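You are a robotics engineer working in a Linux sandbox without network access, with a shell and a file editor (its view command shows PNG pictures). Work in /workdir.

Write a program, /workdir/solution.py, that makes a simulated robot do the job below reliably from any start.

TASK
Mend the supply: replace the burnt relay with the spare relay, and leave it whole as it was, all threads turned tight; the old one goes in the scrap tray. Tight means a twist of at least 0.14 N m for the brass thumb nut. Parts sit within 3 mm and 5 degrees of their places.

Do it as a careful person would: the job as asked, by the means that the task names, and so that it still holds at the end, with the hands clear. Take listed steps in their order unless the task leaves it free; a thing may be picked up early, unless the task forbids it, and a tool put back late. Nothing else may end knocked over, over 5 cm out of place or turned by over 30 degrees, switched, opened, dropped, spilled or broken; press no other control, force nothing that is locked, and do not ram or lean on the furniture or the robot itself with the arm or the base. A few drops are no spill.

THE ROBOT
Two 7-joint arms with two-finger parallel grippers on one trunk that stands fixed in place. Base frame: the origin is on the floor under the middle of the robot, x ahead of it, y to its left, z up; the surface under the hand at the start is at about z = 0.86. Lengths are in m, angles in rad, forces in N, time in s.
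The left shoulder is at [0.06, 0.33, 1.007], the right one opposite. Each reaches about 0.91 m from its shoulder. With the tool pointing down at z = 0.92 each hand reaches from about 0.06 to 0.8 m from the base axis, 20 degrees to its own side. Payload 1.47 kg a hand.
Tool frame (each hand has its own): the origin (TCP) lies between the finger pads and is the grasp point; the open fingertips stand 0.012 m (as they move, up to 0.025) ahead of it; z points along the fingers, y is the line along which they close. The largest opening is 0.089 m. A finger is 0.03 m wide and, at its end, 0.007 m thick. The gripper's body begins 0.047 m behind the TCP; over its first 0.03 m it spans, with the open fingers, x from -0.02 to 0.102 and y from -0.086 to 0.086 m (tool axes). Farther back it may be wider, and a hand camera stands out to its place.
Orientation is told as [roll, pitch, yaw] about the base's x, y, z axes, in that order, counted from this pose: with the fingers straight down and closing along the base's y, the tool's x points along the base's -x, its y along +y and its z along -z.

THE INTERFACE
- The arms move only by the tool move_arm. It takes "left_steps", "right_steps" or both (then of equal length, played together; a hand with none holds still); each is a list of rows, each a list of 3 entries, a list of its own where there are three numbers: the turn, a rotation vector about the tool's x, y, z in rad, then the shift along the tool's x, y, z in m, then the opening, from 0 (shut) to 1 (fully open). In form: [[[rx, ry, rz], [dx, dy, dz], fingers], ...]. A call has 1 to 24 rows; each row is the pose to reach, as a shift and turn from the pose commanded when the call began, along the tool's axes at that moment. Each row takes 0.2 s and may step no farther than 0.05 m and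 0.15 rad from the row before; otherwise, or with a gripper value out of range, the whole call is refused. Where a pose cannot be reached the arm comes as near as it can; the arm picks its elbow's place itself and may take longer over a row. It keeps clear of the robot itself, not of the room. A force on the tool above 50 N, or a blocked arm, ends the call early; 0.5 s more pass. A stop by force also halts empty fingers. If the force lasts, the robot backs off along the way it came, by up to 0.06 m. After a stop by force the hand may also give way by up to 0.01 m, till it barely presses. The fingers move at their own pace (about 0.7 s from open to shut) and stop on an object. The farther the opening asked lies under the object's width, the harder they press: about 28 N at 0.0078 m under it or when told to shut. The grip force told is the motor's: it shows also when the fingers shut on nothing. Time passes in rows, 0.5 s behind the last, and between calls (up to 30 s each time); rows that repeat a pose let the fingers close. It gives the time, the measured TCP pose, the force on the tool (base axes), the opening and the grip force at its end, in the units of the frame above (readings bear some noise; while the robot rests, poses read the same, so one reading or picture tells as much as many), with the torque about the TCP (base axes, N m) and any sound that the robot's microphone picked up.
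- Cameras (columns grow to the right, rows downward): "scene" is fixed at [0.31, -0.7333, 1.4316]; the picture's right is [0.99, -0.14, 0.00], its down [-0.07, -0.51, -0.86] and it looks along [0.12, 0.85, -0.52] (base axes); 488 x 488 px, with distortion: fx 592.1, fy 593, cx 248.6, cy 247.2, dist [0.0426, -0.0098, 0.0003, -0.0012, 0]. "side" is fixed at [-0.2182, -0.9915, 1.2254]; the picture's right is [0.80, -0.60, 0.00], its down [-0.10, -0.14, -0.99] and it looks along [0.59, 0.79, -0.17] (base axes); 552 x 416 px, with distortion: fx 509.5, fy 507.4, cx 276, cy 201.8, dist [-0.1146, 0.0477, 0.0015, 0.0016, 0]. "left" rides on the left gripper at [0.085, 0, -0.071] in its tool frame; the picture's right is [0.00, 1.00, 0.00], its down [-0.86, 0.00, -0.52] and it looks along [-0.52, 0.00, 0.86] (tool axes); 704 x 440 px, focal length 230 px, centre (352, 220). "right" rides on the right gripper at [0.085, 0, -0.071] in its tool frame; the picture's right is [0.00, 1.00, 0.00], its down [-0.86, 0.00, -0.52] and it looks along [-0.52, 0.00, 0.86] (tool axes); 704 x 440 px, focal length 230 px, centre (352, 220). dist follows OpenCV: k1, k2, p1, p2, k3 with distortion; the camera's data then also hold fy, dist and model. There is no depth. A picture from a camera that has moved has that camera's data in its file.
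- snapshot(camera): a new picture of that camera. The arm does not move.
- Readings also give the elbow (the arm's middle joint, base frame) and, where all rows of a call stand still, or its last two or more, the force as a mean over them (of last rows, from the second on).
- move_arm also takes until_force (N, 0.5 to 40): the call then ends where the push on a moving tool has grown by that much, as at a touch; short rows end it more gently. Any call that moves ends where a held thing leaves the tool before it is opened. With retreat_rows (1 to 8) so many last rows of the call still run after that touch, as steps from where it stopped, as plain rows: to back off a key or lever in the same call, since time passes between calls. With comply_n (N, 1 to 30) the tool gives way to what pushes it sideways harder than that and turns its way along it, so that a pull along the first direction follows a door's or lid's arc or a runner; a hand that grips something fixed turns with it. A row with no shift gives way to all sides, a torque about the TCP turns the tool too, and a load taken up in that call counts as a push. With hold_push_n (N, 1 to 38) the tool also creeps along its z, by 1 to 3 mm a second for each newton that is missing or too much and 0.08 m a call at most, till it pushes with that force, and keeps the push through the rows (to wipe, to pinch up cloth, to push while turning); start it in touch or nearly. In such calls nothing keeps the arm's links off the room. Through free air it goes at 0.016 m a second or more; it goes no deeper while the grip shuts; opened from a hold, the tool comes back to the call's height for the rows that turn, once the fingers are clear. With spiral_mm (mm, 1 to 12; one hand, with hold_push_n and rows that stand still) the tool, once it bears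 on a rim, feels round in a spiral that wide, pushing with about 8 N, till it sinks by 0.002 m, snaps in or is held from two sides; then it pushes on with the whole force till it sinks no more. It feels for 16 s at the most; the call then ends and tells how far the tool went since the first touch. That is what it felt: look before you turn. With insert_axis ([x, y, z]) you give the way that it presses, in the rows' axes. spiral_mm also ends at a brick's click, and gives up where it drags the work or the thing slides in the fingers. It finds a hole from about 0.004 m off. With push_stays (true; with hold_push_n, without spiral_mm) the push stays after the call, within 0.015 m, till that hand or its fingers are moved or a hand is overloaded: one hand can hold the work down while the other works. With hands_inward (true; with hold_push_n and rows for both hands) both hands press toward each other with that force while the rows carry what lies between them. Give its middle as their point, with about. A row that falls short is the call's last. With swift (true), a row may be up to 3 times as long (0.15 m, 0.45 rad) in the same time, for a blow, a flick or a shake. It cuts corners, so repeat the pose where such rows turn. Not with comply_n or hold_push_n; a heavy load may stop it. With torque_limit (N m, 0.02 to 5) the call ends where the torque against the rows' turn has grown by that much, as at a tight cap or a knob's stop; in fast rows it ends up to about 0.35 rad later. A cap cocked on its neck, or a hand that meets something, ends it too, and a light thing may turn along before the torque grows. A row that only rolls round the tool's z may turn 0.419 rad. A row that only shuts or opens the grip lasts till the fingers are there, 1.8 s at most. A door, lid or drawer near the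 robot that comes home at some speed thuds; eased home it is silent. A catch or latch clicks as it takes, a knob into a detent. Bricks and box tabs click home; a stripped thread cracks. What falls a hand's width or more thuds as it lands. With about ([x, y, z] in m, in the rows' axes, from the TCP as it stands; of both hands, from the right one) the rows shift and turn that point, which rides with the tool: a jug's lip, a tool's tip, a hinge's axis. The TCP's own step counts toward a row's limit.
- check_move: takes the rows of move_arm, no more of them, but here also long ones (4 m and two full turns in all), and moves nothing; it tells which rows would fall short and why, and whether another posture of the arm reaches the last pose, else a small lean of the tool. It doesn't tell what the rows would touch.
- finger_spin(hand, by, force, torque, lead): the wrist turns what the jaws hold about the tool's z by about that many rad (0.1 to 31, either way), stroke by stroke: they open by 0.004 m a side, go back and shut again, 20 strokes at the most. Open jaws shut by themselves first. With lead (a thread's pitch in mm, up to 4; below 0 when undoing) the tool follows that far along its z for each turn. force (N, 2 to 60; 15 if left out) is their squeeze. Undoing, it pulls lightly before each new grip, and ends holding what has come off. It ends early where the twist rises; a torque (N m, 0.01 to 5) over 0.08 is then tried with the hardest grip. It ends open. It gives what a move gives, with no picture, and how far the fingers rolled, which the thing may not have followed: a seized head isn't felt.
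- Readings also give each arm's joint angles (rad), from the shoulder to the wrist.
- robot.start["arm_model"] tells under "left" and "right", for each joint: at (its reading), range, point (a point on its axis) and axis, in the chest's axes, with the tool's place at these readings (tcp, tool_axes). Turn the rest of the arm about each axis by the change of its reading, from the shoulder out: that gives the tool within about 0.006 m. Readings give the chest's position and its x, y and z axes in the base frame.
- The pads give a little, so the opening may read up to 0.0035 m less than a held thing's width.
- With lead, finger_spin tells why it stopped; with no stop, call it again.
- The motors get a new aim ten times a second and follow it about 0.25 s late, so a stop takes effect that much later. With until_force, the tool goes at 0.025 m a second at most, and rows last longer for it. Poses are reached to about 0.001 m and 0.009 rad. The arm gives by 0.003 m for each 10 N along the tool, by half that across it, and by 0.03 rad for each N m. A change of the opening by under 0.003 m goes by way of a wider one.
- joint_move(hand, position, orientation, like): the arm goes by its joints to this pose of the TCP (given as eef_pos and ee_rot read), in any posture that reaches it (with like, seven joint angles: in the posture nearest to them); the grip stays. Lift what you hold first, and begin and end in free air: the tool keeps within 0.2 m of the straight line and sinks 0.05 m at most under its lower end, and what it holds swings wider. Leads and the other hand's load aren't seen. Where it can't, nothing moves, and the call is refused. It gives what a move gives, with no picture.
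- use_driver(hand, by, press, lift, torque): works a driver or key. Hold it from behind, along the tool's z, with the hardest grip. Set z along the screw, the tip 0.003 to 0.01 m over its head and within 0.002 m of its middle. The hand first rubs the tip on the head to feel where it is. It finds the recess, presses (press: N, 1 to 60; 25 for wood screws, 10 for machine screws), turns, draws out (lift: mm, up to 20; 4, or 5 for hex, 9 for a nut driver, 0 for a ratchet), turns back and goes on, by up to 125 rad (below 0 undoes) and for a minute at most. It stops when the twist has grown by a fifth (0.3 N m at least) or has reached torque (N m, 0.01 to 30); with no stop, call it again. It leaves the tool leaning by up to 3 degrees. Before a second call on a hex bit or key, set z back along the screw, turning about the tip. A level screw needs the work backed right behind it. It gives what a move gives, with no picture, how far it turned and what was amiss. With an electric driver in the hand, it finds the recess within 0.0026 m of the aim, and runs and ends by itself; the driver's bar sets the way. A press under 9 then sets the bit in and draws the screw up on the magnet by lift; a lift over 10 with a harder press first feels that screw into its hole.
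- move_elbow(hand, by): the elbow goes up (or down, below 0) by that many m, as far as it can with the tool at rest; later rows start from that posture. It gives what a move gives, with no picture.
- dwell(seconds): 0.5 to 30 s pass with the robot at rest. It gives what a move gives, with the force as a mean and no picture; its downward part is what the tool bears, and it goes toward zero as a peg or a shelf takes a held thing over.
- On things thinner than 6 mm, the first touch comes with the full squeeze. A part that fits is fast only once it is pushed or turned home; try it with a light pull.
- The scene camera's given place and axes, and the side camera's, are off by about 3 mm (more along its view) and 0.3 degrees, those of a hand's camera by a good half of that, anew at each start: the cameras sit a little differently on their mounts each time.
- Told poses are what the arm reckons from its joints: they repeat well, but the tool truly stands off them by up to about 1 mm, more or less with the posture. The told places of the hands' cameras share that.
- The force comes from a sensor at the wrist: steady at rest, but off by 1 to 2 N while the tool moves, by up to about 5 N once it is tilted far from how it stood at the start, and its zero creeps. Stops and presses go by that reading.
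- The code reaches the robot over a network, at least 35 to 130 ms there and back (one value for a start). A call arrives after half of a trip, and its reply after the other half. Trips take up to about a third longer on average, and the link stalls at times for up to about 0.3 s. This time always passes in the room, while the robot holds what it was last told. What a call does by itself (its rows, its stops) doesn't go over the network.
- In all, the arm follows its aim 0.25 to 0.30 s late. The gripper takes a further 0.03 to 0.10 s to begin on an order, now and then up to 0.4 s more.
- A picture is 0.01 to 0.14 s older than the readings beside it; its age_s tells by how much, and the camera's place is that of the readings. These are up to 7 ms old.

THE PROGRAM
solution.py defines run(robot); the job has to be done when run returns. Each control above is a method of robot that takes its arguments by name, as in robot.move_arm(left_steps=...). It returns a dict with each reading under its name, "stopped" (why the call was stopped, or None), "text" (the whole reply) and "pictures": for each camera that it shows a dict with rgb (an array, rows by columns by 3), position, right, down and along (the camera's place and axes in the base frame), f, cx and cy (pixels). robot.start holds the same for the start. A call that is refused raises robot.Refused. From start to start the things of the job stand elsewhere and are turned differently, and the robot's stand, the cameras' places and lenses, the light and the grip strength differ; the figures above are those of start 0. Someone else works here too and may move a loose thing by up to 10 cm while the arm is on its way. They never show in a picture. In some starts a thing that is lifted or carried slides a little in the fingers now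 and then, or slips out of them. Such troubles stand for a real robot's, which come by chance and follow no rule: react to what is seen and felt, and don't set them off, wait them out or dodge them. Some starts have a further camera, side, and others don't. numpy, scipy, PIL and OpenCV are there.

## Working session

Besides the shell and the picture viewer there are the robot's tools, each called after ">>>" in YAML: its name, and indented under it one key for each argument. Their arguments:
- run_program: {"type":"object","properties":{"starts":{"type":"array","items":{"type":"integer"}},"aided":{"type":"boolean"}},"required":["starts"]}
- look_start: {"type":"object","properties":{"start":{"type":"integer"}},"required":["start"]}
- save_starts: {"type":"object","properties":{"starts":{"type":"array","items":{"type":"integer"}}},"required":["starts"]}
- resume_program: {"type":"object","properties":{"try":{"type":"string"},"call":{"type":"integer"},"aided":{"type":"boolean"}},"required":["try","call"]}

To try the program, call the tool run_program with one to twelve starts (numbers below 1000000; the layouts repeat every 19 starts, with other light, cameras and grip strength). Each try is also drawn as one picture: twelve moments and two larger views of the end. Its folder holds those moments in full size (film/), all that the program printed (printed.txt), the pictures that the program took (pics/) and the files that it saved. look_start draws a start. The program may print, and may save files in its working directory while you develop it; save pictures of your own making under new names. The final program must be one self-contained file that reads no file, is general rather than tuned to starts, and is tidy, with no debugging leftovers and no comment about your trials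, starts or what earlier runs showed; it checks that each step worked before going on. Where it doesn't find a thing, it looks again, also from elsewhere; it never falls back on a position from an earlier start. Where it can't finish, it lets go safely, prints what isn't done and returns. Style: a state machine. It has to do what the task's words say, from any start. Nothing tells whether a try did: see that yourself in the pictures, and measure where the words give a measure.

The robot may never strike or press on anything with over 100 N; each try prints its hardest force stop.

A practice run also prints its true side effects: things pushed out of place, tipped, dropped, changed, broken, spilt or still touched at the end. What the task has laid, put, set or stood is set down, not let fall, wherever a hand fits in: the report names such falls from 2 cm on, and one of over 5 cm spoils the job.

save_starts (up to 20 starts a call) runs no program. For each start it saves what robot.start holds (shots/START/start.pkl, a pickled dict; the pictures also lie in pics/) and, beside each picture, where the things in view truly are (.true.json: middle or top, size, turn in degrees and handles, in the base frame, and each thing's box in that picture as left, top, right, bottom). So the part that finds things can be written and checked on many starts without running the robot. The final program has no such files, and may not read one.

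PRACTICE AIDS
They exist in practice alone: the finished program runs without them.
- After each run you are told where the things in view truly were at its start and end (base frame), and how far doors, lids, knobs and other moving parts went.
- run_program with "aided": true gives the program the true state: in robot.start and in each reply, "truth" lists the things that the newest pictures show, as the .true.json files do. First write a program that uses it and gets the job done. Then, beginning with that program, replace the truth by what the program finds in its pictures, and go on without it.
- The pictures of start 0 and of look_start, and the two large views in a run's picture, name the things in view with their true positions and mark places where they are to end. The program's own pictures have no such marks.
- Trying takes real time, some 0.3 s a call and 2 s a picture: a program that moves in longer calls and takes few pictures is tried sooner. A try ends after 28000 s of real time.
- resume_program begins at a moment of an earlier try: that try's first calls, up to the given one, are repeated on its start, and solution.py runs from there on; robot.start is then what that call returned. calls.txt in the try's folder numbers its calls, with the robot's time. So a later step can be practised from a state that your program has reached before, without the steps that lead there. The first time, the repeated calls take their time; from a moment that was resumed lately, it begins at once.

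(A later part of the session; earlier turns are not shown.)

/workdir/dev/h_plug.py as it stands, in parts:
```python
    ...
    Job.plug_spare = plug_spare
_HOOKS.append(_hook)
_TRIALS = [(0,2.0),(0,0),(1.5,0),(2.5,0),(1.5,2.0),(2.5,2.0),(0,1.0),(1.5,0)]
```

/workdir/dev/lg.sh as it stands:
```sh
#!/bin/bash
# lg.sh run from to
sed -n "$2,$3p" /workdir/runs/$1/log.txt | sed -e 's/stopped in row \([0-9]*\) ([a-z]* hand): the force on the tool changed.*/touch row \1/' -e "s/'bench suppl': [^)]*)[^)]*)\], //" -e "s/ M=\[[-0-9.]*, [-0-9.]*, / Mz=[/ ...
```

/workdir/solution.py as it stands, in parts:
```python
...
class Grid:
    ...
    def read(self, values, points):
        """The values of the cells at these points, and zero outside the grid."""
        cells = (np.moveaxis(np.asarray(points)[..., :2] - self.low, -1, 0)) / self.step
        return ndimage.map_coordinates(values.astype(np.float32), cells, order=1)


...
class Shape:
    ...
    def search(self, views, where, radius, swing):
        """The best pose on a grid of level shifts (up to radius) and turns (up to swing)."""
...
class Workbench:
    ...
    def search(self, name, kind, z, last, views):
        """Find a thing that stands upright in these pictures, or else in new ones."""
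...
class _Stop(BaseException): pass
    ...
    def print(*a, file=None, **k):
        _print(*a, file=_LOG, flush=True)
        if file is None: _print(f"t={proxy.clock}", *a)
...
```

```bash
cd /workdir; grep -l "slipped out" runs/0*/log.txt | while read f; do if grep -q "def forced\|DROP" $(dirname $f)/solution.py; then t=forced; else t=real; fi; echo "$(dirname $f) $t $(grep 'slipped out' $f | tr '\n' '|')"; done | cut -c1-220
```

```text
runs/018_start3 forced PLUG_SPARE: the spare relay slipped out of the fingers.|
runs/019_start11 forced PARK_NUT: the nut slipped out of the fingers.|
runs/019_start14 forced PARK_NUT: the nut slipped out of the fingers.|
runs/019_start15 forced START_NUT: the nut slipped out of the fingers.|
runs/019_start4 forced PARK_NUT: the nut slipped out of the fingers.|PARK_NUT: the nut slipped out of the fingers.|
runs/023_start11 forced PARK_COVER: the cover slipped out of the fingers.|START_NUT: the nut slipped out of the fingers.|
runs/027_start20 forced PARK_NUT: the nut slipped out of the fingers.|PLUG_SPARE: the spare relay slipped out of the fingers.|PLUG_SPARE: the spare relay slipped out of the fingers.|PLUG_SPARE: the spare relay slipped ou
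runs/027_start21 forced PARK_NUT: the nut slipped out of the fingers.|START_NUT: the nut slipped out of the fingers.|
runs/027_start22 forced PARK_NUT: the nut slipped out of the fingers.|START_NUT: the nut slipped out of the fingers.|
runs/027_start25 forced PARK_NUT: the nut slipped out of the fingers.|START_NUT: the nut slipped out of the fingers.|
runs/027_start26 forced PARK_NUT: the nut slipped out of the fingers.|START_NUT: the nut slipped out of the fingers.|
runs/027_start27 forced PARK_NUT: the nut slipped out of the fingers.|START_NUT: the nut slipped out of the fingers.|
runs/029_start28 forced PARK_COVER: the cover slipped out of the fingers.|
runs/029_start29 forced PARK_COVER: the cover slipped out of the fingers.|FIT_COVER: the cover slipped out of the fingers.|
runs/029_start32 forced PARK_COVER: the cover slipped out of the fingers.|FIT_COVER: the cover slipped out of the fingers.|
runs/029_start34 forced PARK_COVER: the cover slipped out of the fingers.|
runs/029_start35 forced PARK_COVER: the cover slipped out of the fingers.|
runs/030_start28 forced PARK_COVER: the cover slipped out of the fingers.|START_NUT: the nut slipped out of the fingers.|
runs/033_start17 forced PARK_COVER: the cover slipped out of the fingers.|PARK_COVER: the cover slipped out of the fingers.|SCRAP_RELAY: the burnt relay slipped out of the fingers.|PLUG_SPARE: the spare relay slipped out
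runs/033_start18 forced PARK_COVER: the cover slipped out of the fingers.|PARK_COVER: the cover slipped out of the fingers.|SCRAP_RELAY: the burnt relay slipped out of the fingers.|PLUG_SPARE: the spare relay slipped out
runs/033_start19 forced PARK_COVER: the cover slipped out of the fingers.|SCRAP_RELAY: the burnt relay slipped out of the fingers.|PLUG_SPARE: the spare relay slipped out of the fingers.|
runs/033_start23 forced PARK_COVER: the cover slipped out of the fingers.|SCRAP_RELAY: the burnt relay slipped out of the fingers.|
runs/033_start24 forced PARK_COVER: the cover slipped out of the fingers.|SCRAP_RELAY: the burnt relay slipped out of the fingers.|PLUG_SPARE: the spare relay slipped out of the fingers.|
runs/033_start30 forced PARK_NUT: the nut slipped out of the fingers.|PARK_COVER: the cover slipped out of the fingers.|SCRAP_RELAY: the burnt relay slipped out of the fingers.|PLUG_SPARE: the spare relay slipped out of 
runs/033_start31 forced PARK_COVER: the cover slipped out of the fingers.|SCRAP_RELAY: the burnt relay slipped out of the fingers.|PLUG_SPARE: the spare relay slipped out of the fingers.|
runs/033_start33 forced PARK_NUT: the nut slipped out of the fingers.|PARK_COVER: the cover slipped out of the fingers.|SCRAP_RELAY: the burnt relay slipped out of the fingers.|PLUG_SPARE: the spare relay slipped out of 
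runs/035_start36 forced PARK_NUT: the nut slipped out of the fingers.|
runs/036_start67 forced PARK_NUT: the nut slipped out of the fingers.|START_NUT: the nut slipped out of the fingers.|
```

```bash
cd /workdir; cat > dev/t_slip.py <<'E'
import glob,re,sys
for f in sorted(glob.glob('runs/0[2-9]*/log.txt')):
    src=open(f.replace('log.txt','solution.py')).read()
    forced='_HOOKS.append' in src
    if forced: continue
    L=open(f).read().split('\n'); st=''; closed=False
    for i,l in enumerate(L):
        if l.startswith('==='): st=l
        m=re.search(r" w=([\d.]+) g=([\d.]+)",l)
        if m:
            o=re.search(r"'o': (?:np.float64\()?([\d.]+)",l)
            if o: closed=float(o.group(1))==0
            if closed and float(m.group(2))<18 and 'finge' not in l:
                print(f[5:-8],st[4:24],re.sub(r"np.float64|'","",l)[:60], m.group(0))
        if 'slipped' in l: print(f[5:-8],l)
E
python3 dev/t_slip.py | cut -c1-200 | tail -80
```

```text
023_start11 PARK_COVER: the cover slipped out of the fingers.
023_start11 START_NUT: the nut slipped out of the fingers.
030_start28 PARK_COVER: the cover slipped out of the fingers.
030_start28 START_NUT: the nut slipped out of the fingers.
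035_start36 PARK_NUT: the nut slipped out of the fingers.
036_start67 PARK_NUT: the nut slipped out of the fingers.
036_start67 START_NUT nut t=631.   416 t=659.4 move_ r {until_force: 9.0, n: 10, rz: -0.0, d:  w=0.022 g=1.0
036_start67 START_NUT: the nut slipped out of the fingers.
```

```bash
cd /workdir; for r in 023_start11 030_start28 035_start36 036_start67; do echo "## $r"; grep -B8 "slipped out" runs/$r/log.txt | grep -v "SNAP\|near" | sed -E "s/np.float64//g; s/'//g; s/ r=\[[^]]*\]//; s/ M=\[[^]]*\]//" | cut -c1-190; done; ls runs | grep -c "^0[2-3]"
```

```text
## 023_start11
  136 t=231.5 move_ r {n: 1, rz: 0.003, d: [-0.7, -0.3, 2.0], o: (28.0)} p=[0.5989, -0.0899, 0.954] F=[0.7, -0.4, 0.2] w=0.0275 g=0.1
  137 t=232.7 move_ r {n: 1, rz: 0.0, d: [0.0, 0.0, 0.0], o: 0.0} p=[0.5988, -0.0898, 0.9541] F=[0.5, -0.2, 0.0] w=0.0139 g=28.3
  138 t=234.7 move_ r {n: 7, rz: -0.0, d: [-0.1, 0.0, -18.0], o: 0.0} p=[0.5989, -0.0895, 0.9724] F=[0.5, 0.0, -1.6] w=0.0139 g=27.9
=== PARK_COVER cover t=234.7 call 138
    free_place cover -> [0.5980 -0.3660 0.8600 yaw 86.17 tilt 0.00]
  139 t=235.9 move_ r {n: 1, rz: 0.0, d: [-0.0, 0.0, -12.6], o: 0.0} p=[0.5984, -0.0899, 0.9848] F=[1.0, -0.5, -1.0] w=0.0139 g=28.0
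  140 t=237.2 joint r {} p=[0.5989, -0.2281, 0.9854] F=[0.5, -0.3, 0.7] w=0.0 g=22.7
  142 t=239.2 move_ r {n: 1, rz: 0.0, d: [0.0, 0.0, 0.0], o: 35.0} p=[0.5984, -0.228, 0.9851] F=[0.6, -0.1, 0.6] w=0.0348 g=0.1
PARK_COVER: the cover slipped out of the fingers.
--
  341 t=548.2 move_ r {until_force: 6.0, n: 9, rz: -0.001, d: [0.4, 0.1, 44.8], o: (36.0)} p=[0.516, 0.1159, 0.8914] F=[0.4, -0.6, 0.3] w=0.0355 g=0.0
  342 t=549.0 move_ r {n: 1, rz: 0.005, d: [-0.3, -0.3, 0.4], o: (36.0)} p=[0.516, 0.1159, 0.8913] F=[0.2, -0.7, 0.5] w=0.0355 g=0.0
  343 t=549.8 move_ r {n: 1, rz: -0.003, d: [-0.3, -0.3, 2.3], o: (36.0)} p=[0.5167, 0.1157, 0.8893] F=[0.4, -0.5, 0.5] w=0.0355 g=0.0
  344 t=550.6 move_ r {n: 1, rz: -0.003, d: [0.4, -0.1, 2.3], o: (36.0)} p=[0.5161, 0.1149, 0.8866] F=[0.6, -0.7, 0.6] w=0.0355 g=0.1
  345 t=551.4 move_ r {n: 1, rz: 0.005, d: [-0.2, 0.7, -0.4], o: (36.0)} p=[0.5167, 0.1161, 0.8875] F=[0.9, -0.7, 0.6] w=0.0355 g=0.0
  346 t=552.6 move_ r {n: 1, rz: 0.0, d: [0.0, 0.0, 0.0], o: 0.0} p=[0.5167, 0.1161, 0.8873] F=[0.9, -0.6, 0.5] w=0.0213 g=27.5
  347 t=554.0 move_ r {n: 4, rz: 0.0, d: [0.0, -0.3, -97.7], o: 0.0} p=[0.5165, 0.1152, 0.9851] F=[0.9, -0.7, 0.3] w=0.0 g=23.0
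  349 t=556.2 move_ r {n: 1, rz: 0.0, d: [0.0, 0.0, 0.0], o: 35.0} p=[0.5167, 0.115, 0.9848] F=[0.7, -0.7, 0.3] w=0.0348 g=0.0
START_NUT: the nut slipped out of the fingers.
## 030_start28
  176 t=326.6 move_ r {n: 1, rz: 0.002, d: [0.4, 0.3, 3.1], o: (28.0)} p=[0.3993, -0.1562, 0.9232] F=[0.1, 0.8, -0.3] w=0.0281 g=0.0
  177 t=327.4 move_ r {n: 1, rz: 0.002, d: [0.4, -0.8, 1.9], o: (28.0)} p=[0.3999, -0.155, 0.9212] F=[0.1, 0.9, -0.5] w=0.0281 g=0.1
  178 t=328.3 move_ r {n: 1, rz: 0.002, d: [-0.7, -0.2, -0.2], o: (28.0)} p=[0.3991, -0.1561, 0.9213] F=[0.0, 1.2, -0.4] w=0.0281 g=0.0
  179 t=329.2 move_ r {n: 1, rz: -0.007, d: [0.3, 0.5, 0.5], o: (28.0)} p=[0.3998, -0.1554, 0.9211] F=[0.0, 1.0, -0.5] w=0.0281 g=0.0
  180 t=330.5 move_ r {n: 1, rz: 0.0, d: [0.0, 0.0, 0.0], o: 0.0} p=[0.3996, -0.1554, 0.9209] F=[-2.5, 1.0, -0.2] w=0.0141 g=27.6
    free_place cover -> [0.3420 -0.0940 0.8600 yaw 84.93 tilt 0.00]
  181 t=332.6 move_ r {n: 4, rz: -0.0, d: [-0.2, 58.7, -72.4], o: 0.0} p=[0.3992, -0.1562, 1.014] F=[0.0, 1.0, -0.5] w=0.0 g=22.8
  183 t=335.0 move_ r {n: 1, rz: 0.0, d: [0.0, 0.0, 0.0], o: 35.0} p=[0.3993, -0.1563, 1.0142] F=[0.1, 1.1, -0.6] w=0.035 g=0.1
PARK_COVER: the cover slipped out of the fingers.
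--
  412 t=715.7 move_ r {n: 1, rz: 0.004, d: [0.2, -0.4, 1.8], o: (36.0)} p=[0.4854, -0.4292, 0.8884] F=[-0.7, 0.0, 0.1] w=0.0357 g=0.0
  413 t=716.6 move_ r {n: 1, rz: 0.004, d: [-0.8, 0.2, 0.9], o: (36.0)} p=[0.4866, -0.4284, 0.8874] F=[-0.8, 0.2, -0.1] w=0.0357 g=0.0
  414 t=717.6 move_ r {n: 1, rz: 0.0, d: [0.0, 0.0, 0.0], o: 0.0} p=[0.4866, -0.4284, 0.8872] F=[-0.7, 0.0, 0.0] w=0.0217 g=27.7
  415 t=719.1 move_ r {n: 4, rz: -0.0, d: [0.0, 0.0, -97.8], o: 0.0} p=[0.4865, -0.4283, 0.9848] F=[-0.6, 0.0, -0.9] w=0.0217 g=27.6
  416 t=721.4 joint r {} p=[0.4999, -0.386, 0.985] F=[-0.6, 0.8, -0.2] w=0.0 g=22.5
      > heard: thud
      > stopped (right hand): the held thing left the tool; the commanded pose is now the measured one
  418 t=723.8 move_ r {n: 1, rz: 0.0, d: [0.0, 0.0, 0.0], o: 35.0} p=[0.4997, -0.3872, 0.9851] F=[-0.7, 0.0, -0.2] w=0.035 g=0.0
START_NUT: the nut slipped out of the fingers.
## 035_start36
  54 t=104.3 move_ r {n: 1, rz: -0.0, d: [0.0, 0.0, -3.0], o: 0.0} p=[0.5815, 0.0188, 0.9612] F=[2.2, 3.8, -2.0] w=0.0213 g=28.3
  55 t=106.0 move_ r {n: 5, rz: -0.0, d: [0.0, 0.0, -12.0], o: 0.0} p=[0.5823, 0.0163, 0.9666] F=[-1.0, -2.5, -16.2] w=0.0213 g=28.4
=== PARK_NUT nut t=106.0 call 55
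    free_place nut -> [0.4220 0.0500 0.8600 yaw 1.39 tilt 0.00]
  56 t=107.2 move_ r {n: 1, rz: -0.0, d: [0.1, -0.0, -18.4], o: 0.0} p=[0.5824, 0.0143, 0.9877] F=[-1.6, -5.1, -18.1] w=0.0215 g=27.7
  57 t=108.3 joint r {} p=[0.5641, 0.0334, 1.0053] F=[-1.2, 2.8, -0.5] w=0.0 g=22.9
      > stopped (right hand): the held thing left the tool; the commanded pose is now the measured one
  59 t=111.5 move_ r {n: 1, rz: 0.0, d: [0.0, 0.0, 0.0], o: 35.0} p=[0.5675, 0.0298, 1.0026] F=[0.1, -0.3, 0.2] w=0.0348 g=0.1
PARK_NUT: the nut slipped out of the fingers.
## 036_start67
  59 t=108.2 move_ r {until_force: 4.0, n: 8, rz: -0.0, d: [0.1, 0.1, -15.0], o: 0.0} p=[0.3754, 0.1005, 0.975] F=[0.0, -0.1, -0.1] w=0.0213 g=28.4
=== PARK_NUT nut t=108.2 call 59
    free_place nut -> [0.3100 -0.0460 0.8600 yaw 3.64 tilt 0.00]
  60 t=109.3 move_ r {n: 1, rz: 0.0, d: [0.0, 0.0, -10.0], o: 0.0} p=[0.376, 0.1003, 0.9851] F=[0.1, 0.3, -0.3] w=0.0213 g=28.4
  61 t=111.7 joint r {} p=[0.3433, 0.0265, 0.9853] F=[0.1, 0.2, -0.1] w=0.0213 g=27.8
  62 t=112.9 joint r {} p=[0.3101, -0.0468, 0.9841] F=[0.2, 0.4, -0.3] w=0.0213 g=27.9
  63 t=117.1 move_ r {until_force: 5.0, n: 18, rz: -0.001, d: [-0.6, -0.1, 87.7], o: 0.0} p=[0.3096, -0.0459, 0.8975] F=[-0.8, 0.3, 1.6] w=0.0 g=22.0
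  65 t=119.4 move_ r {n: 1, rz: 0.0, d: [0.0, 0.0, 0.0], o: 35.0} p=[0.3099, -0.0457, 0.8974] F=[-0.3, 0.2, 0.2] w=0.035 g=0.1
PARK_NUT: the nut slipped out of the fingers.
--
  413 t=654.6 move_ r {n: 1, rz: -0.007, d: [0.3, -0.1, 2.9], o: (36.0)} p=[0.2935, 0.1119, 0.8881] F=[0.1, 0.5, 0.0] w=0.0361 g=0.1
  414 t=655.4 move_ r {n: 1, rz: 0.004, d: [0.3, -0.0, 1.1], o: (36.0)} p=[0.2929, 0.1123, 0.8874] F=[0.2, 0.6, 0.2] w=0.0361 g=0.1
  415 t=656.8 move_ r {n: 1, rz: 0.0, d: [0.0, 0.0, 0.0], o: 0.0} p=[0.2929, 0.1122, 0.8873] F=[0.2, 0.6, 0.3] w=0.022 g=27.3
  416 t=659.4 move_ r {until_force: 9.0, n: 10, rz: -0.0, d: [0.1, 0.0, -18.0], o: 0.0} p=[0.2927, 0.112, 0.9057] F=[0.2, 0.6, -0.2] w=0.022 g=1.0
  417 t=660.6 move_ r {n: 3, rz: -0.0, d: [0.5, 0.1, -79.3], o: 0.0} p=[0.2923, 0.1113, 0.9844] F=[0.2, 0.4, -0.4] w=0.022 g=28.0
  418 t=661.9 joint r {} p=[0.4134, 0.0749, 0.9845] F=[-0.1, 0.4, 0.4] w=0.0 g=22.7
      > heard: thud, thud
  420 t=664.2 move_ r {n: 1, rz: 0.0, d: [0.0, 0.0, 0.0], o: 35.0} p=[0.4133, 0.0748, 0.9845] F=[0.2, 0.6, 0.1] w=0.035 g=0.2
START_NUT: the nut slipped out of the fingers.
81
```

```bash
cd /workdir; grep -h -v "^A nut\|mended" runs/03[4-6]*/printed.txt | sed -E 's/^t=[0-9.]+ //' | sort | uniq -c | sort -rn | head -30; dev/lg.sh 036_start59 1 2000 230 | grep -n -B22 -A3 "did not go onto" | grep -v SNAP
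```

```text
     14 A nut is on its seat and bears a twist of 0.22 N m.
     12 A nut is on its seat and bears a twist of 0.23 N m.
     10 A nut is on its seat and bears a twist of 0.24 N m.
      6 A nut is on its seat and bears a twist of 0.25 N m.
      6 A nut is on its seat and bears a twist of 0.20 N m.
      5 PULL_RELAY: the supply was not where the left camera looked for it.
      5 PLUG_SPARE: the spare relay found no footing.
      5 A nut is on its seat and bears a twist of 0.26 N m.
      4 PARK_NUT: the nut found no footing.
      4 A nut is on its seat and bears a twist of 0.21 N m.
      3 PLUG_SPARE: the spare relay is not where it was.
      3 A nut is on its seat and bears a twist of 0.28 N m.
      3 A nut is on its seat and bears a twist of 0.27 N m.
      2 START_NUT: the nut is not where it was.
      2 SCRAP_RELAY: the tray has moved.
      2 RECOVER: the nut is nowhere to be seen.
      2 PLUG_SPARE: the fingers did not close on the spare relay.
      2 PARK_NUT: the nut slipped out of the fingers.
      2 FIT_COVER: the fingers did not close on the cover.
      2 FIT_COVER: the cover is not where it was.
      1 START_NUT: the nut slipped out of the fingers.
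      1 START_NUT: the nut did not go onto its stud.
      1 Not done: the spare relay is not plugged in; the cover is not on; a thumb nut is not tight.
      1 Not done: the burnt relay is not in the scrap tray; the spare relay is not plugged in; the cover is not on; a thumb nut is not tight.
      1 Not done: the burnt relay is not in the scrap tray; the spare relay is not plugged in; a thumb nut is not tight.
      1 Not done: a thumb nut is not tight.
      1 A nut is on its seat and bears a twist of 0.32 N m.
      1 A nut is on its seat and bears a twist of 0.30 N m.
427-      > touch row 10
428-  381 t=647.7 move_ l {until_force: 3.0, n: 6, rz: -0.0, d: [3.0, -0.0, 0.0], o: 0.0} p=[0.6669, 0.0389, 0.958] r=[-0.007, 0.0, 1.324] F=[2.4, 0.7, -1.6] Mz=[0.0] w=0.022 g=27.7
429-  382 t=649.7 move_ l {until_force: 3.0, n: 6, rz: 0.001, d: [-3.0, 0.0, -0.0], o: 0.0} p=[0.6669, 0.0389, 0.958] r=[-0.007, 0.0, 1.323] F=[3.5, -2.0, -1.1] Mz=[0.01] w=0.022 g=27.8
430-      > touch row 6
431-  383 t=650.5 move_ l {n: 1, rz: -0.0, d: [0.0, 0.0, 0.0], o: 0.0} p=[0.6669, 0.0389, 0.958] r=[-0.007, 0.002, 1.323] F=[3.6, -2.0, -2.2] Mz=[0.01] w=0.022 g=27.7
432-  384 t=668.0 move_ l {hold_push_n: 4.0, spiral_mm: 4.0, n: 2, rz: 0.0, d: [0.0, 0.0, 0.0], o: 0.0} p=[0.6663, 0.0391, 0.957] r=[-0.002, 0.0, 1.309] F=[2.2, -4.8, 3.9] Mz=[0.0] w=0.0216 g=28.3
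433-      > the left tool went since the first touch: [-0.0006, 0.0002, -0.0011]
434-  385 t=669.8 move_ l {until_force: 3.0, n: 6, rz: 0.0, d: [3.0, -0.0, 0.0], o: 0.0} p=[0.6663, 0.0391, 0.957] r=[-0.002, -0.002, 1.311] F=[1.3, -1.9, 4.6] Mz=[-0.02] w=0.0216 g=27.5
435-  386 t=671.9 move_ l {until_force: 3.0, n: 6, rz: 0.002, d: [-3.0, 0.0, 0.0], o: 0.0} p=[0.6663, 0.0392, 0.957] r=[-0.002, 0.0, 1.311] F=[0.0, -2.1, 2.7] Mz=[0.01] w=0.0216 g=27.9
436-      > touch row 6
437-  387 t=672.8 move_ l {n: 1, rz: 0.002, d: [0.1, -0.0, 0.0], o: 0.0} p=[0.6662, 0.0392, 0.957] r=[-0.005, 0.001, 1.309] F=[3.5, -3.7, 3.5] Mz=[-0.01] w=0.0216 g=28.1
438-  388 t=674.8 move_ l {n: 7, rz: 0.0, d: [0.0, -0.1, -18.0], o: 0.0} p=[0.6653, 0.0395, 0.9724] r=[-0.002, 0.0, 1.311] F=[-0.6, -1.3, -0.3] Mz=[0.02] w=0.0216 g=28.1
439-    free_place nut -> [0.5180 0.0500 0.8600 yaw -31.44 tilt 0.00]
440-  389 t=676.0 move_ l {n: 1, rz: -0.0, d: [0.0, -0.0, -12.6], o: 0.0} p=[0.6651, 0.0396, 0.9847] r=[-0.002, 0.0, 1.311] F=[-0.5, -0.9, 0.2] Mz=[0.02] w=0.0216 g=27.6
441-  390 t=677.9 joint l {} p=[0.5179, 0.05, 0.9855] r=[-0.007, 0.002, 0.625] F=[-1.0, -1.1, 0.1] Mz=[0.02] w=0.0216 g=28.2
442-  391 t=682.3 move_ l {until_force: 5.0, n: 19, rz: -0.0, d: [-0.3, 0.7, 90.8], o: 0.0} p=[0.5188, 0.0507, 0.8945] r=[-0.007, -0.002, 0.625] F=[-0.2, -1.4, -0.5] Mz=[0.03] w=0.0216 g=27.9
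443-  392 t=684.5 move_ l {until_force: 3.0, n: 14, rz: 0.0, d: [0.0, 0.1, 20.0], o: 0.0} p=[0.5185, 0.0501, 0.8855] r=[-0.007, -0.005, 0.625] F=[-0.2, -1.4, 0.3] Mz=[0.02] w=0.0216 g=28.0
444-      > touch row 8
445-  393 t=685.6 move_ l {n: 1, rz: 0.0, d: [0.0, 0.0, 0.0], o: 35.6} p=[0.5185, 0.0501, 0.8855] r=[-0.007, -0.005, 0.625] F=[-0.4, -1.4, 0.3] Mz=[0.02] w=0.0356 g=0.0
446-  394 t=687.0 move_ l {n: 4, rz: -0.0, d: [-0.5, 0.0, -99.5], o: 35.6} p=[0.5176, 0.0511, 0.9849] r=[-0.007, -0.005, 0.625] F=[-0.4, -1.6, -0.1] Mz=[0.03] w=0.0356 g=0.0
448-    near A_NUT from [0.5187 0.0501 0.8600 yaw -31.44 tilt 0.00] -> [0.5184 0.0492 0.8600 yaw -31.44 tilt 0.00] s=1.00 n=52 d=0.20
449:START_NUT: the nut did not go onto its stud.
450-=== RECOVER nut t=688.2 call 396
452-  398 t=694.4 joint l {} p=[0.5188, 0.0493, 1.1003] r=[0.002, -0.002, -1.092] F=[-0.7, -1.4, 0.0] Mz=[0.02] w=0.0356 g=0.0
```

```bash
cd /workdir; dev/lg.sh 036_start59 1 2000 230 | sed -n '415,429p;470,520p' | grep -v SNAP
```

```text
  369 t=630.6 move_ l {n: 1, rz: 0.0, d: [0.0, 0.0, 0.0], o: 0.0} p=[0.5014, 0.0637, 0.8867] r=[-0.007, 0.0, -0.15] F=[-0.6, -1.4, -0.1] Mz=[0.02] w=0.022 g=28.0
  370 t=633.2 move_ l {until_force: 9.0, n: 9, rz: -0.0, d: [0.0, -0.1, -18.0], o: 0.0} p=[0.5015, 0.0641, 0.9049] r=[-0.007, -0.002, -0.15] F=[-0.7, -1.5, -0.5] Mz=[0.01] w=0.022 g=27.6
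  371 t=634.5 move_ l {n: 3, rz: 0.0, d: [-0.2, -0.6, -80.1], o: 0.0} p=[0.501, 0.0641, 0.9842] r=[-0.005, 0.002, -0.15] F=[-0.9, -0.9, -0.4] Mz=[0.02] w=0.022 g=27.6
  372 t=636.1 joint l {} p=[0.5845, 0.0516, 0.9849] r=[-0.004, 0.003, 0.591] F=[-0.9, -1.0, -0.3] Mz=[0.02] w=0.022 g=28.1
  373 t=637.9 joint l {} p=[0.6671, 0.0382, 0.9854] r=[0.005, -0.001, 1.323] F=[-0.7, -1.4, -0.3] Mz=[0.01] w=0.022 g=27.4
    near THE_COVER from [0.6459 -0.0448 0.9242 yaw -104.04 tilt 0.30] -> [0.6449 -0.0452 0.9246 yaw -104.11 tilt 0.04] s=0.87 n=78 d=0.15
  376 t=640.8 move_ l {until_force: 6.0, n: 3, rz: 0.0, d: [0.3, 1.2, 11.0], o: 0.0} p=[0.6658, 0.0382, 0.9738] r=[-0.007, 0.002, 1.321] F=[-0.7, -0.7, -0.4] Mz=[0.02] w=0.022 g=27.9
  377 t=641.6 move_ l {n: 1, rz: 0.0, d: [-0.1, 0.2, 0.1], o: 0.0} p=[0.6657, 0.0384, 0.9737] r=[-0.014, -0.002, 1.321] F=[-0.4, -0.9, -0.3] Mz=[0.02] w=0.022 g=27.9
  378 t=642.5 move_ l {n: 1, rz: 0.0, d: [0.1, 0.0, 2.0], o: 0.0} p=[0.6657, 0.0383, 0.9716] r=[-0.007, 0.002, 1.322] F=[-0.8, -1.2, -0.1] Mz=[0.02] w=0.022 g=28.1
  379 t=643.3 move_ l {n: 1, rz: 0.001, d: [0.0, 0.0, 1.9], o: 0.0} p=[0.6657, 0.0385, 0.9705] r=[-0.007, 0.002, 1.322] F=[-0.8, -1.5, -0.1] Mz=[0.02] w=0.022 g=27.7
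  380 t=645.9 move_ l {until_force: 3.0, n: 14, rz: -0.0, d: [-0.0, 0.1, 20.0], o: 0.0} p=[0.6669, 0.0389, 0.958] r=[-0.009, 0.0, 1.323] F=[3.1, -1.6, -2.3] Mz=[0.03] w=0.022 g=28.0
      > touch row 10
  381 t=647.7 move_ l {until_force: 3.0, n: 6, rz: -0.0, d: [3.0, -0.0, 0.0], o: 0.0} p=[0.6669, 0.0389, 0.958] r=[-0.007, 0.0, 1.324] F=[2.4, 0.7, -1.6] Mz=[0.0] w=0.022 g=27.7
  382 t=649.7 move_ l {until_force: 3.0, n: 6, rz: 0.001, d: [-3.0, 0.0, -0.0], o: 0.0} p=[0.6669, 0.0389, 0.958] r=[-0.007, 0.0, 1.323] F=[3.5, -2.0, -1.1] Mz=[0.01] w=0.022 g=27.8
    near A_NUT from [0.5188 0.0495 0.8600 yaw 70.76 tilt 0.00] -> [0.5189 0.0494 0.8600 yaw 70.76 tilt 0.00] s=1.00 n=52 d=0.20
  418 t=723.1 move_ l {until_force: 6.0, n: 10, rz: -0.001, d: [-0.3, 0.2, 47.3], o: np.float64(36.0)} p=[0.5189, 0.0497, 0.9373] r=[0.002, -0.003, 0.056] F=[-1.1, -1.4, 0.3] Mz=[0.01] w=0.0356 g=0.2
    near A_NUT from [0.5189 0.0494 0.8600 yaw 70.76 tilt 0.00] -> [0.5184 0.0494 0.8600 yaw 70.76 tilt 0.00] s=1.00 n=52 d=0.17
  421 t=726.8 move_ l {until_force: 6.0, n: 9, rz: -0.001, d: [0.8, -0.4, 44.9], o: np.float64(36.0)} p=[0.5182, 0.0498, 0.8928] r=[0.0, 0.003, 0.056] F=[-1.0, -1.4, 0.1] Mz=[0.02] w=0.0356 g=0.0
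  422 t=727.6 move_ l {n: 1, rz: -0.001, d: [-0.2, -0.4, 1.3], o: np.float64(36.0)} p=[0.5182, 0.0496, 0.8908] r=[0.0, 0.003, 0.056] F=[-1.2, -1.3, 0.1] Mz=[0.03] w=0.0356 g=0.0
  423 t=728.5 move_ l {n: 1, rz: -0.001, d: [-0.2, -0.2, 1.3], o: np.float64(36.0)} p=[0.5187, 0.0491, 0.8894] r=[0.0, -0.005, 0.056] F=[-0.7, -1.2, 0.3] Mz=[0.01] w=0.0356 g=0.1
  424 t=729.5 move_ l {n: 1, rz: -0.001, d: [0.3, 0.3, 1.9], o: np.float64(36.0)} p=[0.5188, 0.0495, 0.8876] r=[-0.002, 0.004, 0.056] F=[-0.9, -1.6, 0.0] Mz=[0.02] w=0.0356 g=0.0
  425 t=730.8 move_ l {n: 1, rz: 0.0, d: [0.0, 0.0, 0.0], o: 0.0} p=[0.5185, 0.0495, 0.8883] r=[-0.002, 0.004, 0.056] F=[-0.9, -1.4, 0.0] Mz=[0.01] w=0.0216 g=27.5
  426 t=733.2 move_ l {until_force: 9.0, n: 9, rz: -0.0, d: [0.1, -0.0, -18.0], o: 0.0} p=[0.5187, 0.0492, 0.9061] r=[-0.002, 0.004, 0.056] F=[-0.8, -1.5, -0.2] Mz=[0.01] w=0.0216 g=27.8
  427 t=734.4 move_ l {n: 3, rz: -0.0, d: [0.3, -0.2, -78.9], o: 0.0} p=[0.5182, 0.0496, 0.9854] r=[0.0, 0.004, 0.056] F=[-0.5, -1.3, 0.3] Mz=[0.02] w=0.0216 g=27.7
  428 t=736.7 joint l {} p=[0.6666, 0.0379, 0.9852] r=[0.0, 0.0, 1.323] F=[-0.6, -1.1, -0.2] Mz=[0.01] w=0.0216 g=28.0
    near THE_COVER from [0.6449 -0.0452 0.9246 yaw -104.11 tilt 0.04] -> [0.6445 -0.0450 0.9249 yaw -103.60 tilt 0.17] s=0.90 n=85 d=0.15
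  431 t=739.5 move_ l {until_force: 6.0, n: 2, rz: 0.0, d: [-0.4, 2.0, 9.1], o: 0.0} p=[0.6639, 0.0388, 0.9759] r=[0.002, 0.0, 1.321] F=[-0.8, -1.5, -0.2] Mz=[0.02] w=0.0216 g=28.3
  432 t=740.4 move_ l {n: 1, rz: 0.0, d: [-0.1, -0.8, 0.6], o: 0.0} p=[0.665, 0.0388, 0.976] r=[-0.004, 0.009, 1.321] F=[-1.0, -1.3, -0.2] Mz=[0.02] w=0.0216 g=27.7
  433 t=741.2 move_ l {n: 1, rz: 0.0, d: [0.1, 0.3, 2.7], o: 0.0} p=[0.6653, 0.0391, 0.9729] r=[-0.004, 0.009, 1.321] F=[-0.6, -1.5, -0.3] Mz=[0.02] w=0.0216 g=28.1
  434 t=742.0 move_ l {n: 1, rz: 0.0, d: [0.5, 0.5, 1.6], o: 0.0} p=[0.6642, 0.0384, 0.9719] r=[0.0, 0.0, 1.321] F=[-0.9, -1.3, -0.1] Mz=[0.01] w=0.0216 g=27.4
  435 t=743.0 move_ l {n: 1, rz: 0.0, d: [-0.4, -0.4, 0.6], o: 0.0} p=[0.6654, 0.0389, 0.9711] r=[0.0, 0.0, 1.321] F=[-0.8, -1.4, -0.3] Mz=[0.01] w=0.0216 g=27.5
  436 t=743.8 move_ l {n: 1, rz: 0.0, d: [0.3, 0.7, -0.2], o: 0.0} p=[0.6641, 0.0389, 0.9705] r=[-0.003, 0.008, 1.321] F=[-1.0, -1.4, -0.5] Mz=[0.01] w=0.0216 g=28.3
  437 t=746.1 move_ l {until_force: 3.0, n: 14, rz: -0.0, d: [-0.2, 0.1, 20.0], o: 0.0} p=[0.6651, 0.0384, 0.9632] r=[-0.01, 0.007, 1.323] F=[2.4, -1.9, -1.3] Mz=[0.01] w=0.0216 g=28.2
      > touch row 8
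  438 t=748.2 move_ l {until_force: 3.0, n: 7, rz: -0.0, d: [3.0, -0.0, 0.0], o: 0.0} p=[0.6647, 0.0373, 0.9646] r=[-0.01, 0.004, 1.323] F=[0.6, 1.2, 1.6] Mz=[0.02] w=0.0216 g=27.6
  439 t=750.7 move_ l {until_force: 3.0, n: 9, rz: -0.0, d: [-4.2, -0.1, 1.4], o: 0.0} p=[0.6648, 0.0387, 0.9641] r=[-0.009, 0.007, 1.321] F=[0.6, -1.2, 1.0] Mz=[0.01] w=0.0216 g=27.9
      > touch row 9
  440 t=751.6 move_ l {n: 1, rz: -0.002, d: [0.2, -0.4, 0.9], o: 0.0} p=[0.6657, 0.0386, 0.9612] r=[-0.008, 0.005, 1.323] F=[1.6, -0.4, 0.2] Mz=[0.01] w=0.0216 g=28.2
  441 t=761.2 move_ l {hold_push_n: 4.0, spiral_mm: 4.0, n: 2, rz: 0.0, d: [0.0, 0.0, 0.0], o: 0.0} p=[0.6654, 0.0391, 0.9596] r=[-0.007, 0.01, 1.267] F=[-0.2, -0.7, 0.8] Mz=[-0.01] w=0.0212 g=28.1
      > the left tool went since the first touch: [0.0, 0.0002, -0.0005]
      > stopped in row 2 (left hand): it sank and bears again, or is held from two sides; the commanded pose is now the measured one
  442 t=762.0 move_ l {n: 1, rz: 0.0, d: [0.0, 0.0, 0.0], o: 0.0} p=[0.6654, 0.0391, 0.9596] r=[-0.007, 0.012, 1.267] F=[-0.6, -0.8, 0.5] Mz=[-0.01] w=0.0212 g=27.9
  443 t=763.4 move_ l {hold_push_n: 4.0, n: 3, rz: 1.173, d: [0.0, 0.0, 0.1], o: 0.0} p=[0.6647, 0.0403, 0.9592] r=[-0.01, 0.002, 0.091] F=[-5.6, 1.0, 4.6] Mz=[0.03] w=0.0212 g=28.0
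  444 t=765.3 move_ l {n: 1, rz: 0.0, d: [0.0, 0.0, 0.0], o: 34.0} p=[0.6646, 0.0404, 0.9591] r=[-0.012, 0.002, 0.087] F=[-0.4, -1.1, 0.1] Mz=[0.02] w=0.0344 g=0.0
=== TIGHTEN_NUT nut t=765.3 call 444
  445 t=766.1 move_ l {n: 1, rz: 0.0, d: [0.0, 0.0, 0.0], o: 34.0} p=[0.6647, 0.0404, 0.9592] r=[-0.012, 0.002, 0.087] F=[-0.5, -1.2, 0.0] Mz=[0.02] w=0.0344 g=0.1
  446 t=767.0 move_ l {n: 1, rz: 0.0, d: [0.1, 0.0, -25.8], o: 34.0} p=[0.6656, 0.0389, 0.982] r=[-0.014, 0.0, 0.096] F=[-0.3, -1.3, -0.4] Mz=[0.01] w=0.0344 g=0.1
  447 t=769.2 joint l {} p=[0.6652, 0.0379, 0.9859] r=[-0.003, -0.002, 1.332] F=[-0.7, -1.3, 0.5] Mz=[0.01] w=0.0344 g=0.0
    near THE_COVER from [0.6445 -0.0450 0.9249 yaw -103.60 tilt 0.17] -> [0.6442 -0.0448 0.9247 yaw -103.41 tilt 0.35] s=0.92 n=88 d=0.15
  450 t=772.5 move_ l {until_force: 6.0, n: 5, rz: -0.008, d: [-0.3, 1.4, 21.0], o: 34.0} p=[0.6635, 0.039, 0.9644] r=[0.005, 0.003, 1.34] F=[-0.6, -1.0, -0.1] Mz=[0.0] w=0.0344 g=0.1
  451 t=773.4 move_ l {n: 1, rz: 0.002, d: [0.0, -0.7, 1.0], o: 34.0} p=[0.6645, 0.039, 0.9635] r=[-0.003, -0.002, 1.338] F=[-0.8, -1.5, 0.1] Mz=[0.01] w=0.0344 g=0.1
  452 t=774.2 move_ l {n: 1, rz: 0.0, d: [0.2, 0.3, 2.1], o: 34.0} p=[0.6645, 0.0393, 0.9614] r=[-0.003, -0.002, 1.34] F=[-0.3, -1.8, 0.1] Mz=[0.01] w=0.0344 g=0.0
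  453 t=775.0 move_ l {n: 1, rz: 0.002, d: [0.5, 0.3, 2.0], o: 34.0} p=[0.6639, 0.0389, 0.9596] r=[0.005, 0.004, 1.34] F=[-0.4, -1.9, 0.5] Mz=[0.01] w=0.0344 g=0.0
  454 t=775.9 move_ l {n: 1, rz: 0.0, d: [0.0, 0.0, 0.0], o: 34.0} p=[0.6638, 0.0388, 0.9593] r=[0.005, 0.004, 1.34] F=[-0.6, -1.7, 0.0] Mz=[0.01] w=0.0344 g=0.2
  455 t=778.7 move_ l {n: 10, rz: 2.331, d: [0.0, 0.0, 0.0], o: 34.0} p=[0.6639, 0.0391, 0.9588] r=[-0.005, 0.0, -0.993] F=[-0.6, -1.4, 0.1] Mz=[-0.01] w=0.0344 g=0.1
  456 t=780.3 move_ l {n: 1, rz: 0.0, d: [0.0, 0.0, 0.0], o: 18.5} p=[0.6659, 0.0406, 0.9596] r=[0.0, 0.0, -0.988] F=[3.9, 0.6, 0.0] Mz=[0.02] w=0.0212 g=11.0
  457 t=783.5 move_ l {torque_limit: 0.08, n: 13, rz: -1.084, d: [0.0, 0.0, 0.7], o: 18.5} p=[0.6654, 0.0401, 0.9585] r=[0.002, 0.0, 0.092] F=[2.7, -0.1, 0.4] Mz=[0.03] w=0.0212 g=10.9
  458 t=784.6 move_ l {n: 1, rz: 0.0, d: [0.0, 0.0, 0.0], o: 34.0} p=[0.6639, 0.0389, 0.9589] r=[0.002, 0.0, 0.092] F=[-0.7, -1.3, 0.1] Mz=[0.01] w=0.034 g=0.1
  459 t=787.8 move_ l {n: 13, rz: 1.083, d: [0.0, 0.0, 0.0], o: 34.0} p=[0.6635, 0.0391, 0.9593] r=[-0.005, 0.002, -0.99] F=[-1.1, -1.6, 0.5] Mz=[0.02] w=0.034 g=0.1
  460 t=788.9 move_ l {n: 1, rz: 0.0, d: [0.0, 0.0, 0.0], o: 18.5} p=[0.6657, 0.0408, 0.9586] r=[0.002, 0.002, -0.993] F=[4.3, 0.0, -0.1] Mz=[0.02] w=0.0216 g=9.6
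  461 t=792.1 move_ l {torque_limit: 0.08, n: 13, rz: -1.089, d: [0.0, 0.0, 0.7], o: 18.5} p=[0.6657, 0.04, 0.958] r=[0.003, 0.002, 0.098] F=[2.4, -0.4, -0.1] Mz=[0.03] w=0.0212 g=10.0
```

```bash
cd /workdir; cat src/d_find.py
```

```text
# -------------------------------------------------------------- finding parts

AREA = ((0.15, -0.75), (0.95, 0.60))    # the part of the room that is searched


def hue(rgb):
    """Red less green and green less blue, each against the brightness."""
    total = rgb.sum(-1) / 3 + 0.08
    return (rgb[..., 0] - rgb[..., 1]) / total, (rgb[..., 1] - rgb[..., 2]) / total


def is_orange(rgb):
    red, yellow = hue(rgb)
    least = np.clip(0.46 - 0.3 * rgb[..., 0], 0.0, 0.22)        # in strong light it looks yellow
    return (red > least) & (yellow > 0.22) & (red < 2.2 * yellow) & (rgb[..., 0] > 0.25)


def is_brass(rgb):
    red, yellow = hue(rgb)
    return (yellow > 0.25) & (red < 0.9 * yellow) & (red > -0.15)


def is_red(rgb):
    red, yellow = hue(rgb)
    return (red > 0.6) & (yellow < 0.3 * red)


def is_green(rgb):
    red, yellow = hue(rgb)
    return (red < -0.15) & (yellow > 0.05)


def is_case(rgb):
    red, yellow = hue(rgb)
    return (red < -0.12) & (red + yellow < -0.25) | is_green(rgb)


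def is_dark(rgb):
    """Darker than what lies round it, and more than a thin line."""
    grey = rgb.mean(-1)
    return ndimage.binary_opening(grey < 0.75 * ndimage.grey_closing(grey, 21), iterations=2)


def is_scorched(rgb):
    red, yellow = hue(rgb)
    brown = (red > 0.04) & (yellow > -0.03) & (red > 0.4 * yellow) & (rgb[..., 2] < 0.45)
    return brown & ~is_red(rgb)


def patches(colour, height, least, most, closing=3):
    """A finder of the middles and long directions of a colour's patches, by their area in m^2."""
    def find(view, z):
        grid = Grid(*AREA, 0.002)
        rgb, valid = view.from_above(grid, z + height)
        mask = cv2.morphologyEx((colour(rgb) & valid).astype(np.uint8), cv2.MORPH_CLOSE,
                                np.ones((closing, closing), np.uint8))
        found = []
        for outline in cv2.findContours(mask, cv2.RETR_EXTERNAL, cv2.CHAIN_APPROX_NONE)[0]:
            area = (cv2.contourArea(outline) + len(outline) / 2) * grid.step ** 2
            if least < area < most:
                box = cv2.boxPoints(cv2.minAreaRect(outline))[:, ::-1] * grid.step + grid.low
                side = max(box[1] - box[0], box[2] - box[1], key=np.linalg.norm)
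                found.append((area, *box.mean(0), math.atan2(side[1], side[0])))
        return [patch[1:] for patch in sorted(found, reverse=True)[:8]]
    return find


def slot_patterns(view, z):
    """The places where the picture looks most like the cover's slots."""
    grid = Grid(*AREA, 0.002)
    rgb, valid = view.from_above(grid, z + COVER[2])
    grey = rgb.mean(2)
    closed = cv2.morphologyEx(grey, cv2.MORPH_CLOSE, np.ones((5, 5), np.uint8))
    lines = (np.minimum((closed - grey) / (closed + 0.15), 0.2) * valid).astype(np.float32)
    patch = Grid((-0.11, -0.11), (0.111, 0.111), grid.step).points
    peaks = []
    for yaw in np.arange(0, math.pi, 0.05):
        x = np.abs(patch @ (math.cos(yaw), math.sin(yaw)))
        y = np.abs(patch @ (-math.sin(yaw), math.cos(yaw)))
        field = (x < 0.072) & (y > 0.018) & (y < 0.054)
        slots = (np.clip(1.25 - np.abs(wrap(x, 0.01)) / 0.002, 0, 1)
                 * (np.abs(x - 0.035) < 0.02) * (np.abs(y - 0.036) < 0.014))
        pattern = (slots - slots[field].mean()) * field
        score = cv2.filter2D(lines, -1, pattern.astype(np.float32))
        cell = np.unravel_index(np.argmax(score), score.shape)
        peaks.append((score[cell], *grid.points[cell], yaw))
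    return [peak[1:] for peak in sorted(peaks, reverse=True)[:4]]


def pins_down(views, relay):
    """A relay's pose, turned end for end if need be: its top is plain, the other end rough."""
    face = Grid((-0.007, -0.010), (0.0071, 0.0101), 0.001).points.reshape(-1, 2)
    smooth = np.column_stack([np.ones(len(face)), face, face ** 2, face.prod(1)])

    def objection(where):
        total = float(SPARE_SHAPE.bottom(where) < BENCH - 0.003)
        top = carry(where, raised(face, RELAY[2]))
        for view in views:
            pixels, sight = view.project(top), view.camera[:3, 3] - top.mean(0)
            facing = sight @ where[:3, 2] / np.linalg.norm(sight)
            if facing > 0.2 and view.sees(pixels).all() and not view.hides(top).any():
                colours = sample(view.rgb, pixels)
                rest = colours - smooth @ np.linalg.lstsq(smooth, colours, rcond=None)[0]
                total += facing * (rest.std() / (colours.mean() + 0.1) - 0.05)
        return total

    return min(relay, relay @ pose((0, 0, PINS + RELAY[2]), (math.pi, 0, 0)), key=objection)


class Kind:
    """How a kind of part is found: by rough hints, and then by its edges."""

    def __init__(self, shape, hints, slack, swing, support, lies=()):
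        self.shape, self.hints, self.slack, self.swing = shape, hints, slack, swing
        self.support, self.lies = support, [shape.lie(*lie) for lie in lies]

    def near(self, view, where, radius, swing, play=ON_A_LEVEL):
        """The part close to where it is thought to be, or None."""
        fit = self.shape.fit([view], self.shape.search([view], where, radius, swing), play)
        enough = fit.seen > 0.15 * len(self.shape.edges.point)
        return fit if enough and fit.support > self.support else None

    def anywhere(self, view, z):
        """All that looks like the part standing at this height."""
        fits = (self.near(view, level(x, y, z, yaw), self.slack, self.swing)
                for x, y, yaw in self.hints(view, z))
        return [fit for fit in fits if fit]

    def agreed(self, views, z):
        """The places at which at least two of the pictures show the part, best first."""
        found = [(fit, k) for k, view in enumerate(views) for fit in self.anywhere(view, z)]
        found.sort(key=lambda entry: entry[0].doubt / entry[0].support ** 3)
        places = []
        for fit, _ in found:
            witnesses = {k for other, k in found if apart(other.pose, fit.pose) < 0.018}
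            if len(witnesses) > 1 and all(apart(fit.pose, place) > 0.02 for place in places):
                places.append(fit.pose)
        return places

    def spots(self, views):
        """The points in space at which the hints in several pictures meet, surest first."""
        rays, z = [], BENCH + 0.02
        for view in views:
            eye = view.camera[:3, 3]
            ways = [(x, y, z + self.shape.centre[2]) - eye for x, y, _ in self.hints(view, z)]
            rays += [(eye, np.eye(3) - np.outer(way, way) / (way @ way)) for way in ways]

        def crossing(bundle):
            firmness = sum(across for _, across in bundle)
            if np.linalg.eigvalsh(firmness)[0] < 0.015:
                return np.zeros(3)
            return np.linalg.solve(firmness, sum(across @ eye for eye, across in bundle))

        def passing(point):
            return [(eye, across) for eye, across in rays
                    if np.linalg.norm(across @ (point - eye)) < 0.7 * self.slack]

        spots = []
        bundles = [passing(crossing(pair)) for pair in combinations(rays, 2)]
        for bundle in sorted(bundles, key=len, reverse=True):
            spot = crossing(bundle) if len(bundle) > 1 else np.zeros(3)
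            new = all(math.dist(spot, other) > 0.02 for other in spots)
            if new and -0.005 < spot[2] - BENCH < 0.105:
                spots.append(spot)
        return spots

    def lying_at(self, views, spot):
        """The best fit to pictures from several sides, whichever way up the part lies, or None."""
        closer = [other for other in self.spots(views) if math.dist(other, spot) < 0.03]
        spot = min(closer, key=lambda other: math.dist(other, spot), default=spot)
        guesses = [shifted(lie, *(spot - carry(lie, self.shape.centre) + z * UP))
                   for lie in self.lies for z in (-0.005, 0.0, 0.005)]
        return self.best_of(views, guesses, 0.7 * self.slack, math.pi)

    def best_of(self, views, guesses, radius, swing):
        def evidence(fit):
            return (fit.support - 0.4) * fit.seen

        shape = self.shape
        fits = [shape.fit(views, shape.search(views, guess, radius, swing), ANY_WAY)
                for guess in guesses]
        best = max((shape.fit(views, fit.pose, ANY_WAY) for fit in sorted(fits, key=evidence)[-4:]),
                   key=evidence)
        enough = best.seen > 0.4 * len(shape.edges.point)
        return best if enough and best.support > self.support else None


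# How a part may lie: by how many quarter turns it is tipped, and its spin before that.
RELAY_LIES = [(0, 0)] + [(tip / 3, spin * math.pi / 4) for tip in (1, 2, 3) for spin in range(4)]
NUT_LIES = [(tip / 2, 0) for tip in range(5)]
COVER_LIES = [(0, 0)] + [(tip / 4, spin * math.pi / 4) for tip in (1, 2) for spin in range(4)]

THE_COVER = Kind(COVER_SHAPE, slot_patterns, 0.006, 0.04, 0.6)
THE_HANDLE = Kind(HANDLE_SHAPE, patches(is_dark, 0.013, 5e-4, 4e-3), 0.01, 0.3, 0.6, COVER_LIES)
THE_CASE = Kind(CASE_SHAPE, patches(is_case, 0.055, 0.008, 0.05, 7), 0.03, 0.3, 0.6)
THE_TRAY = Kind(TRAY_SHAPE, patches(is_red, 0.025, 0.005, 0.03), 0.02, 0.25, 0.5)
THE_SPARE, THE_BURNT = (
    Kind(shape, patches(colour, 0.024, 2e-4, 3e-3), 0.012, math.pi / 2, 0.6, RELAY_LIES)
    for shape, colour in ((SPARE_SHAPE, is_orange), (BURNT_SHAPE, is_scorched)))
A_NUT = Kind(NUT_SHAPE, patches(is_brass, 0.0075, 5e-5, 1.2e-3), 0.01, 0.0, 0.5, NUT_LIES)


def by_slots(views, cover):
    """The cover's fit from its handle's pose, which tells little of the roll about the handle."""
    pivot = pose(HANDLE_SHAPE.centre)
    guesses = [cover @ pivot @ pose(turn=(roll, 0, 0)) @ inverse(pivot)
               for roll in np.linspace(-0.6, 0.6, 17)]
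    return THE_COVER.best_of(views, guesses, 0.003, 0.05)


class BenchMap:
    """Where the bench is bare, from all the pictures that it has been given."""

    def __init__(self):
        self.grid = Grid(*AREA, 0.004)
        self.votes = np.zeros(self.grid.shape)

    def add(self, view, supply, leftmost):
        """Count the smooth stretch of bench colour that lies round the supply."""
        rgb, valid = view.from_above(self.grid, BENCH)
        rgb = cv2.GaussianBlur(rgb, (0, 0), 0.7)
        red, yellow = hue(rgb)
        brightness = np.log(rgb.mean(2) + 0.05)
        slope = sum(np.hypot(*np.gradient(layer)) for layer in (brightness, yellow))
        plain = (valid & (np.abs(red) < 0.13) & (np.abs(yellow) < 0.2) & (slope < 0.05)
                 & (rgb.mean(2) > 0.35) & (self.grid.points[..., 1] < leftmost))
        labels, _ = ndimage.label(ndimage.binary_opening(plain, iterations=2))
        gaps = gap_to(supply, CASE, self.grid.points)
        front = carry(supply, corners(*block(CASE)))[:, 0].min()    # the floor shows only before it
        beside = (gaps > 0.02) & (gaps < 0.1) & (self.grid.points[..., 0] > front)
        counts = np.bincount(labels[beside], minlength=labels.max() + 1)
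        bench = (counts > 150) & (np.bincount(labels.ravel()) > 600)
        bench[0] = False
        self.votes += bench[labels]

    def strike(self, place):
        """Give up a place that turned out not to be bare."""
        self.votes[gap_to(place, (0.03, 0.03), self.grid.points) == 0] = -np.inf

    def room(self):
        """For each cell, how far it is to the nearest one that is not known to be bare."""
        bare = self.votes >= 2
        widths = bare.sum(1)
        front_edge = np.flatnonzero(widths[:widths.argmax()] < 0.3 * widths.max()).max(initial=0)
        bare[:front_edge + 1] = False
        return ndimage.distance_transform_edt(np.pad(bare, 1))[1:-1, 1:-1] * self.grid.step


def gap_to(where, size, points):
    """The level distance of points from a part's footprint."""
    yaw = yaw_of(where)
    axes = np.array([(math.cos(yaw), -math.sin(yaw)), (math.sin(yaw), math.cos(yaw))])
    local = (np.asarray(points)[..., :2] - where[:2, 3]) @ axes
    return np.linalg.norm(np.maximum(np.abs(local) - np.array(size[:2]) / 2, 0), axis=-1)
```

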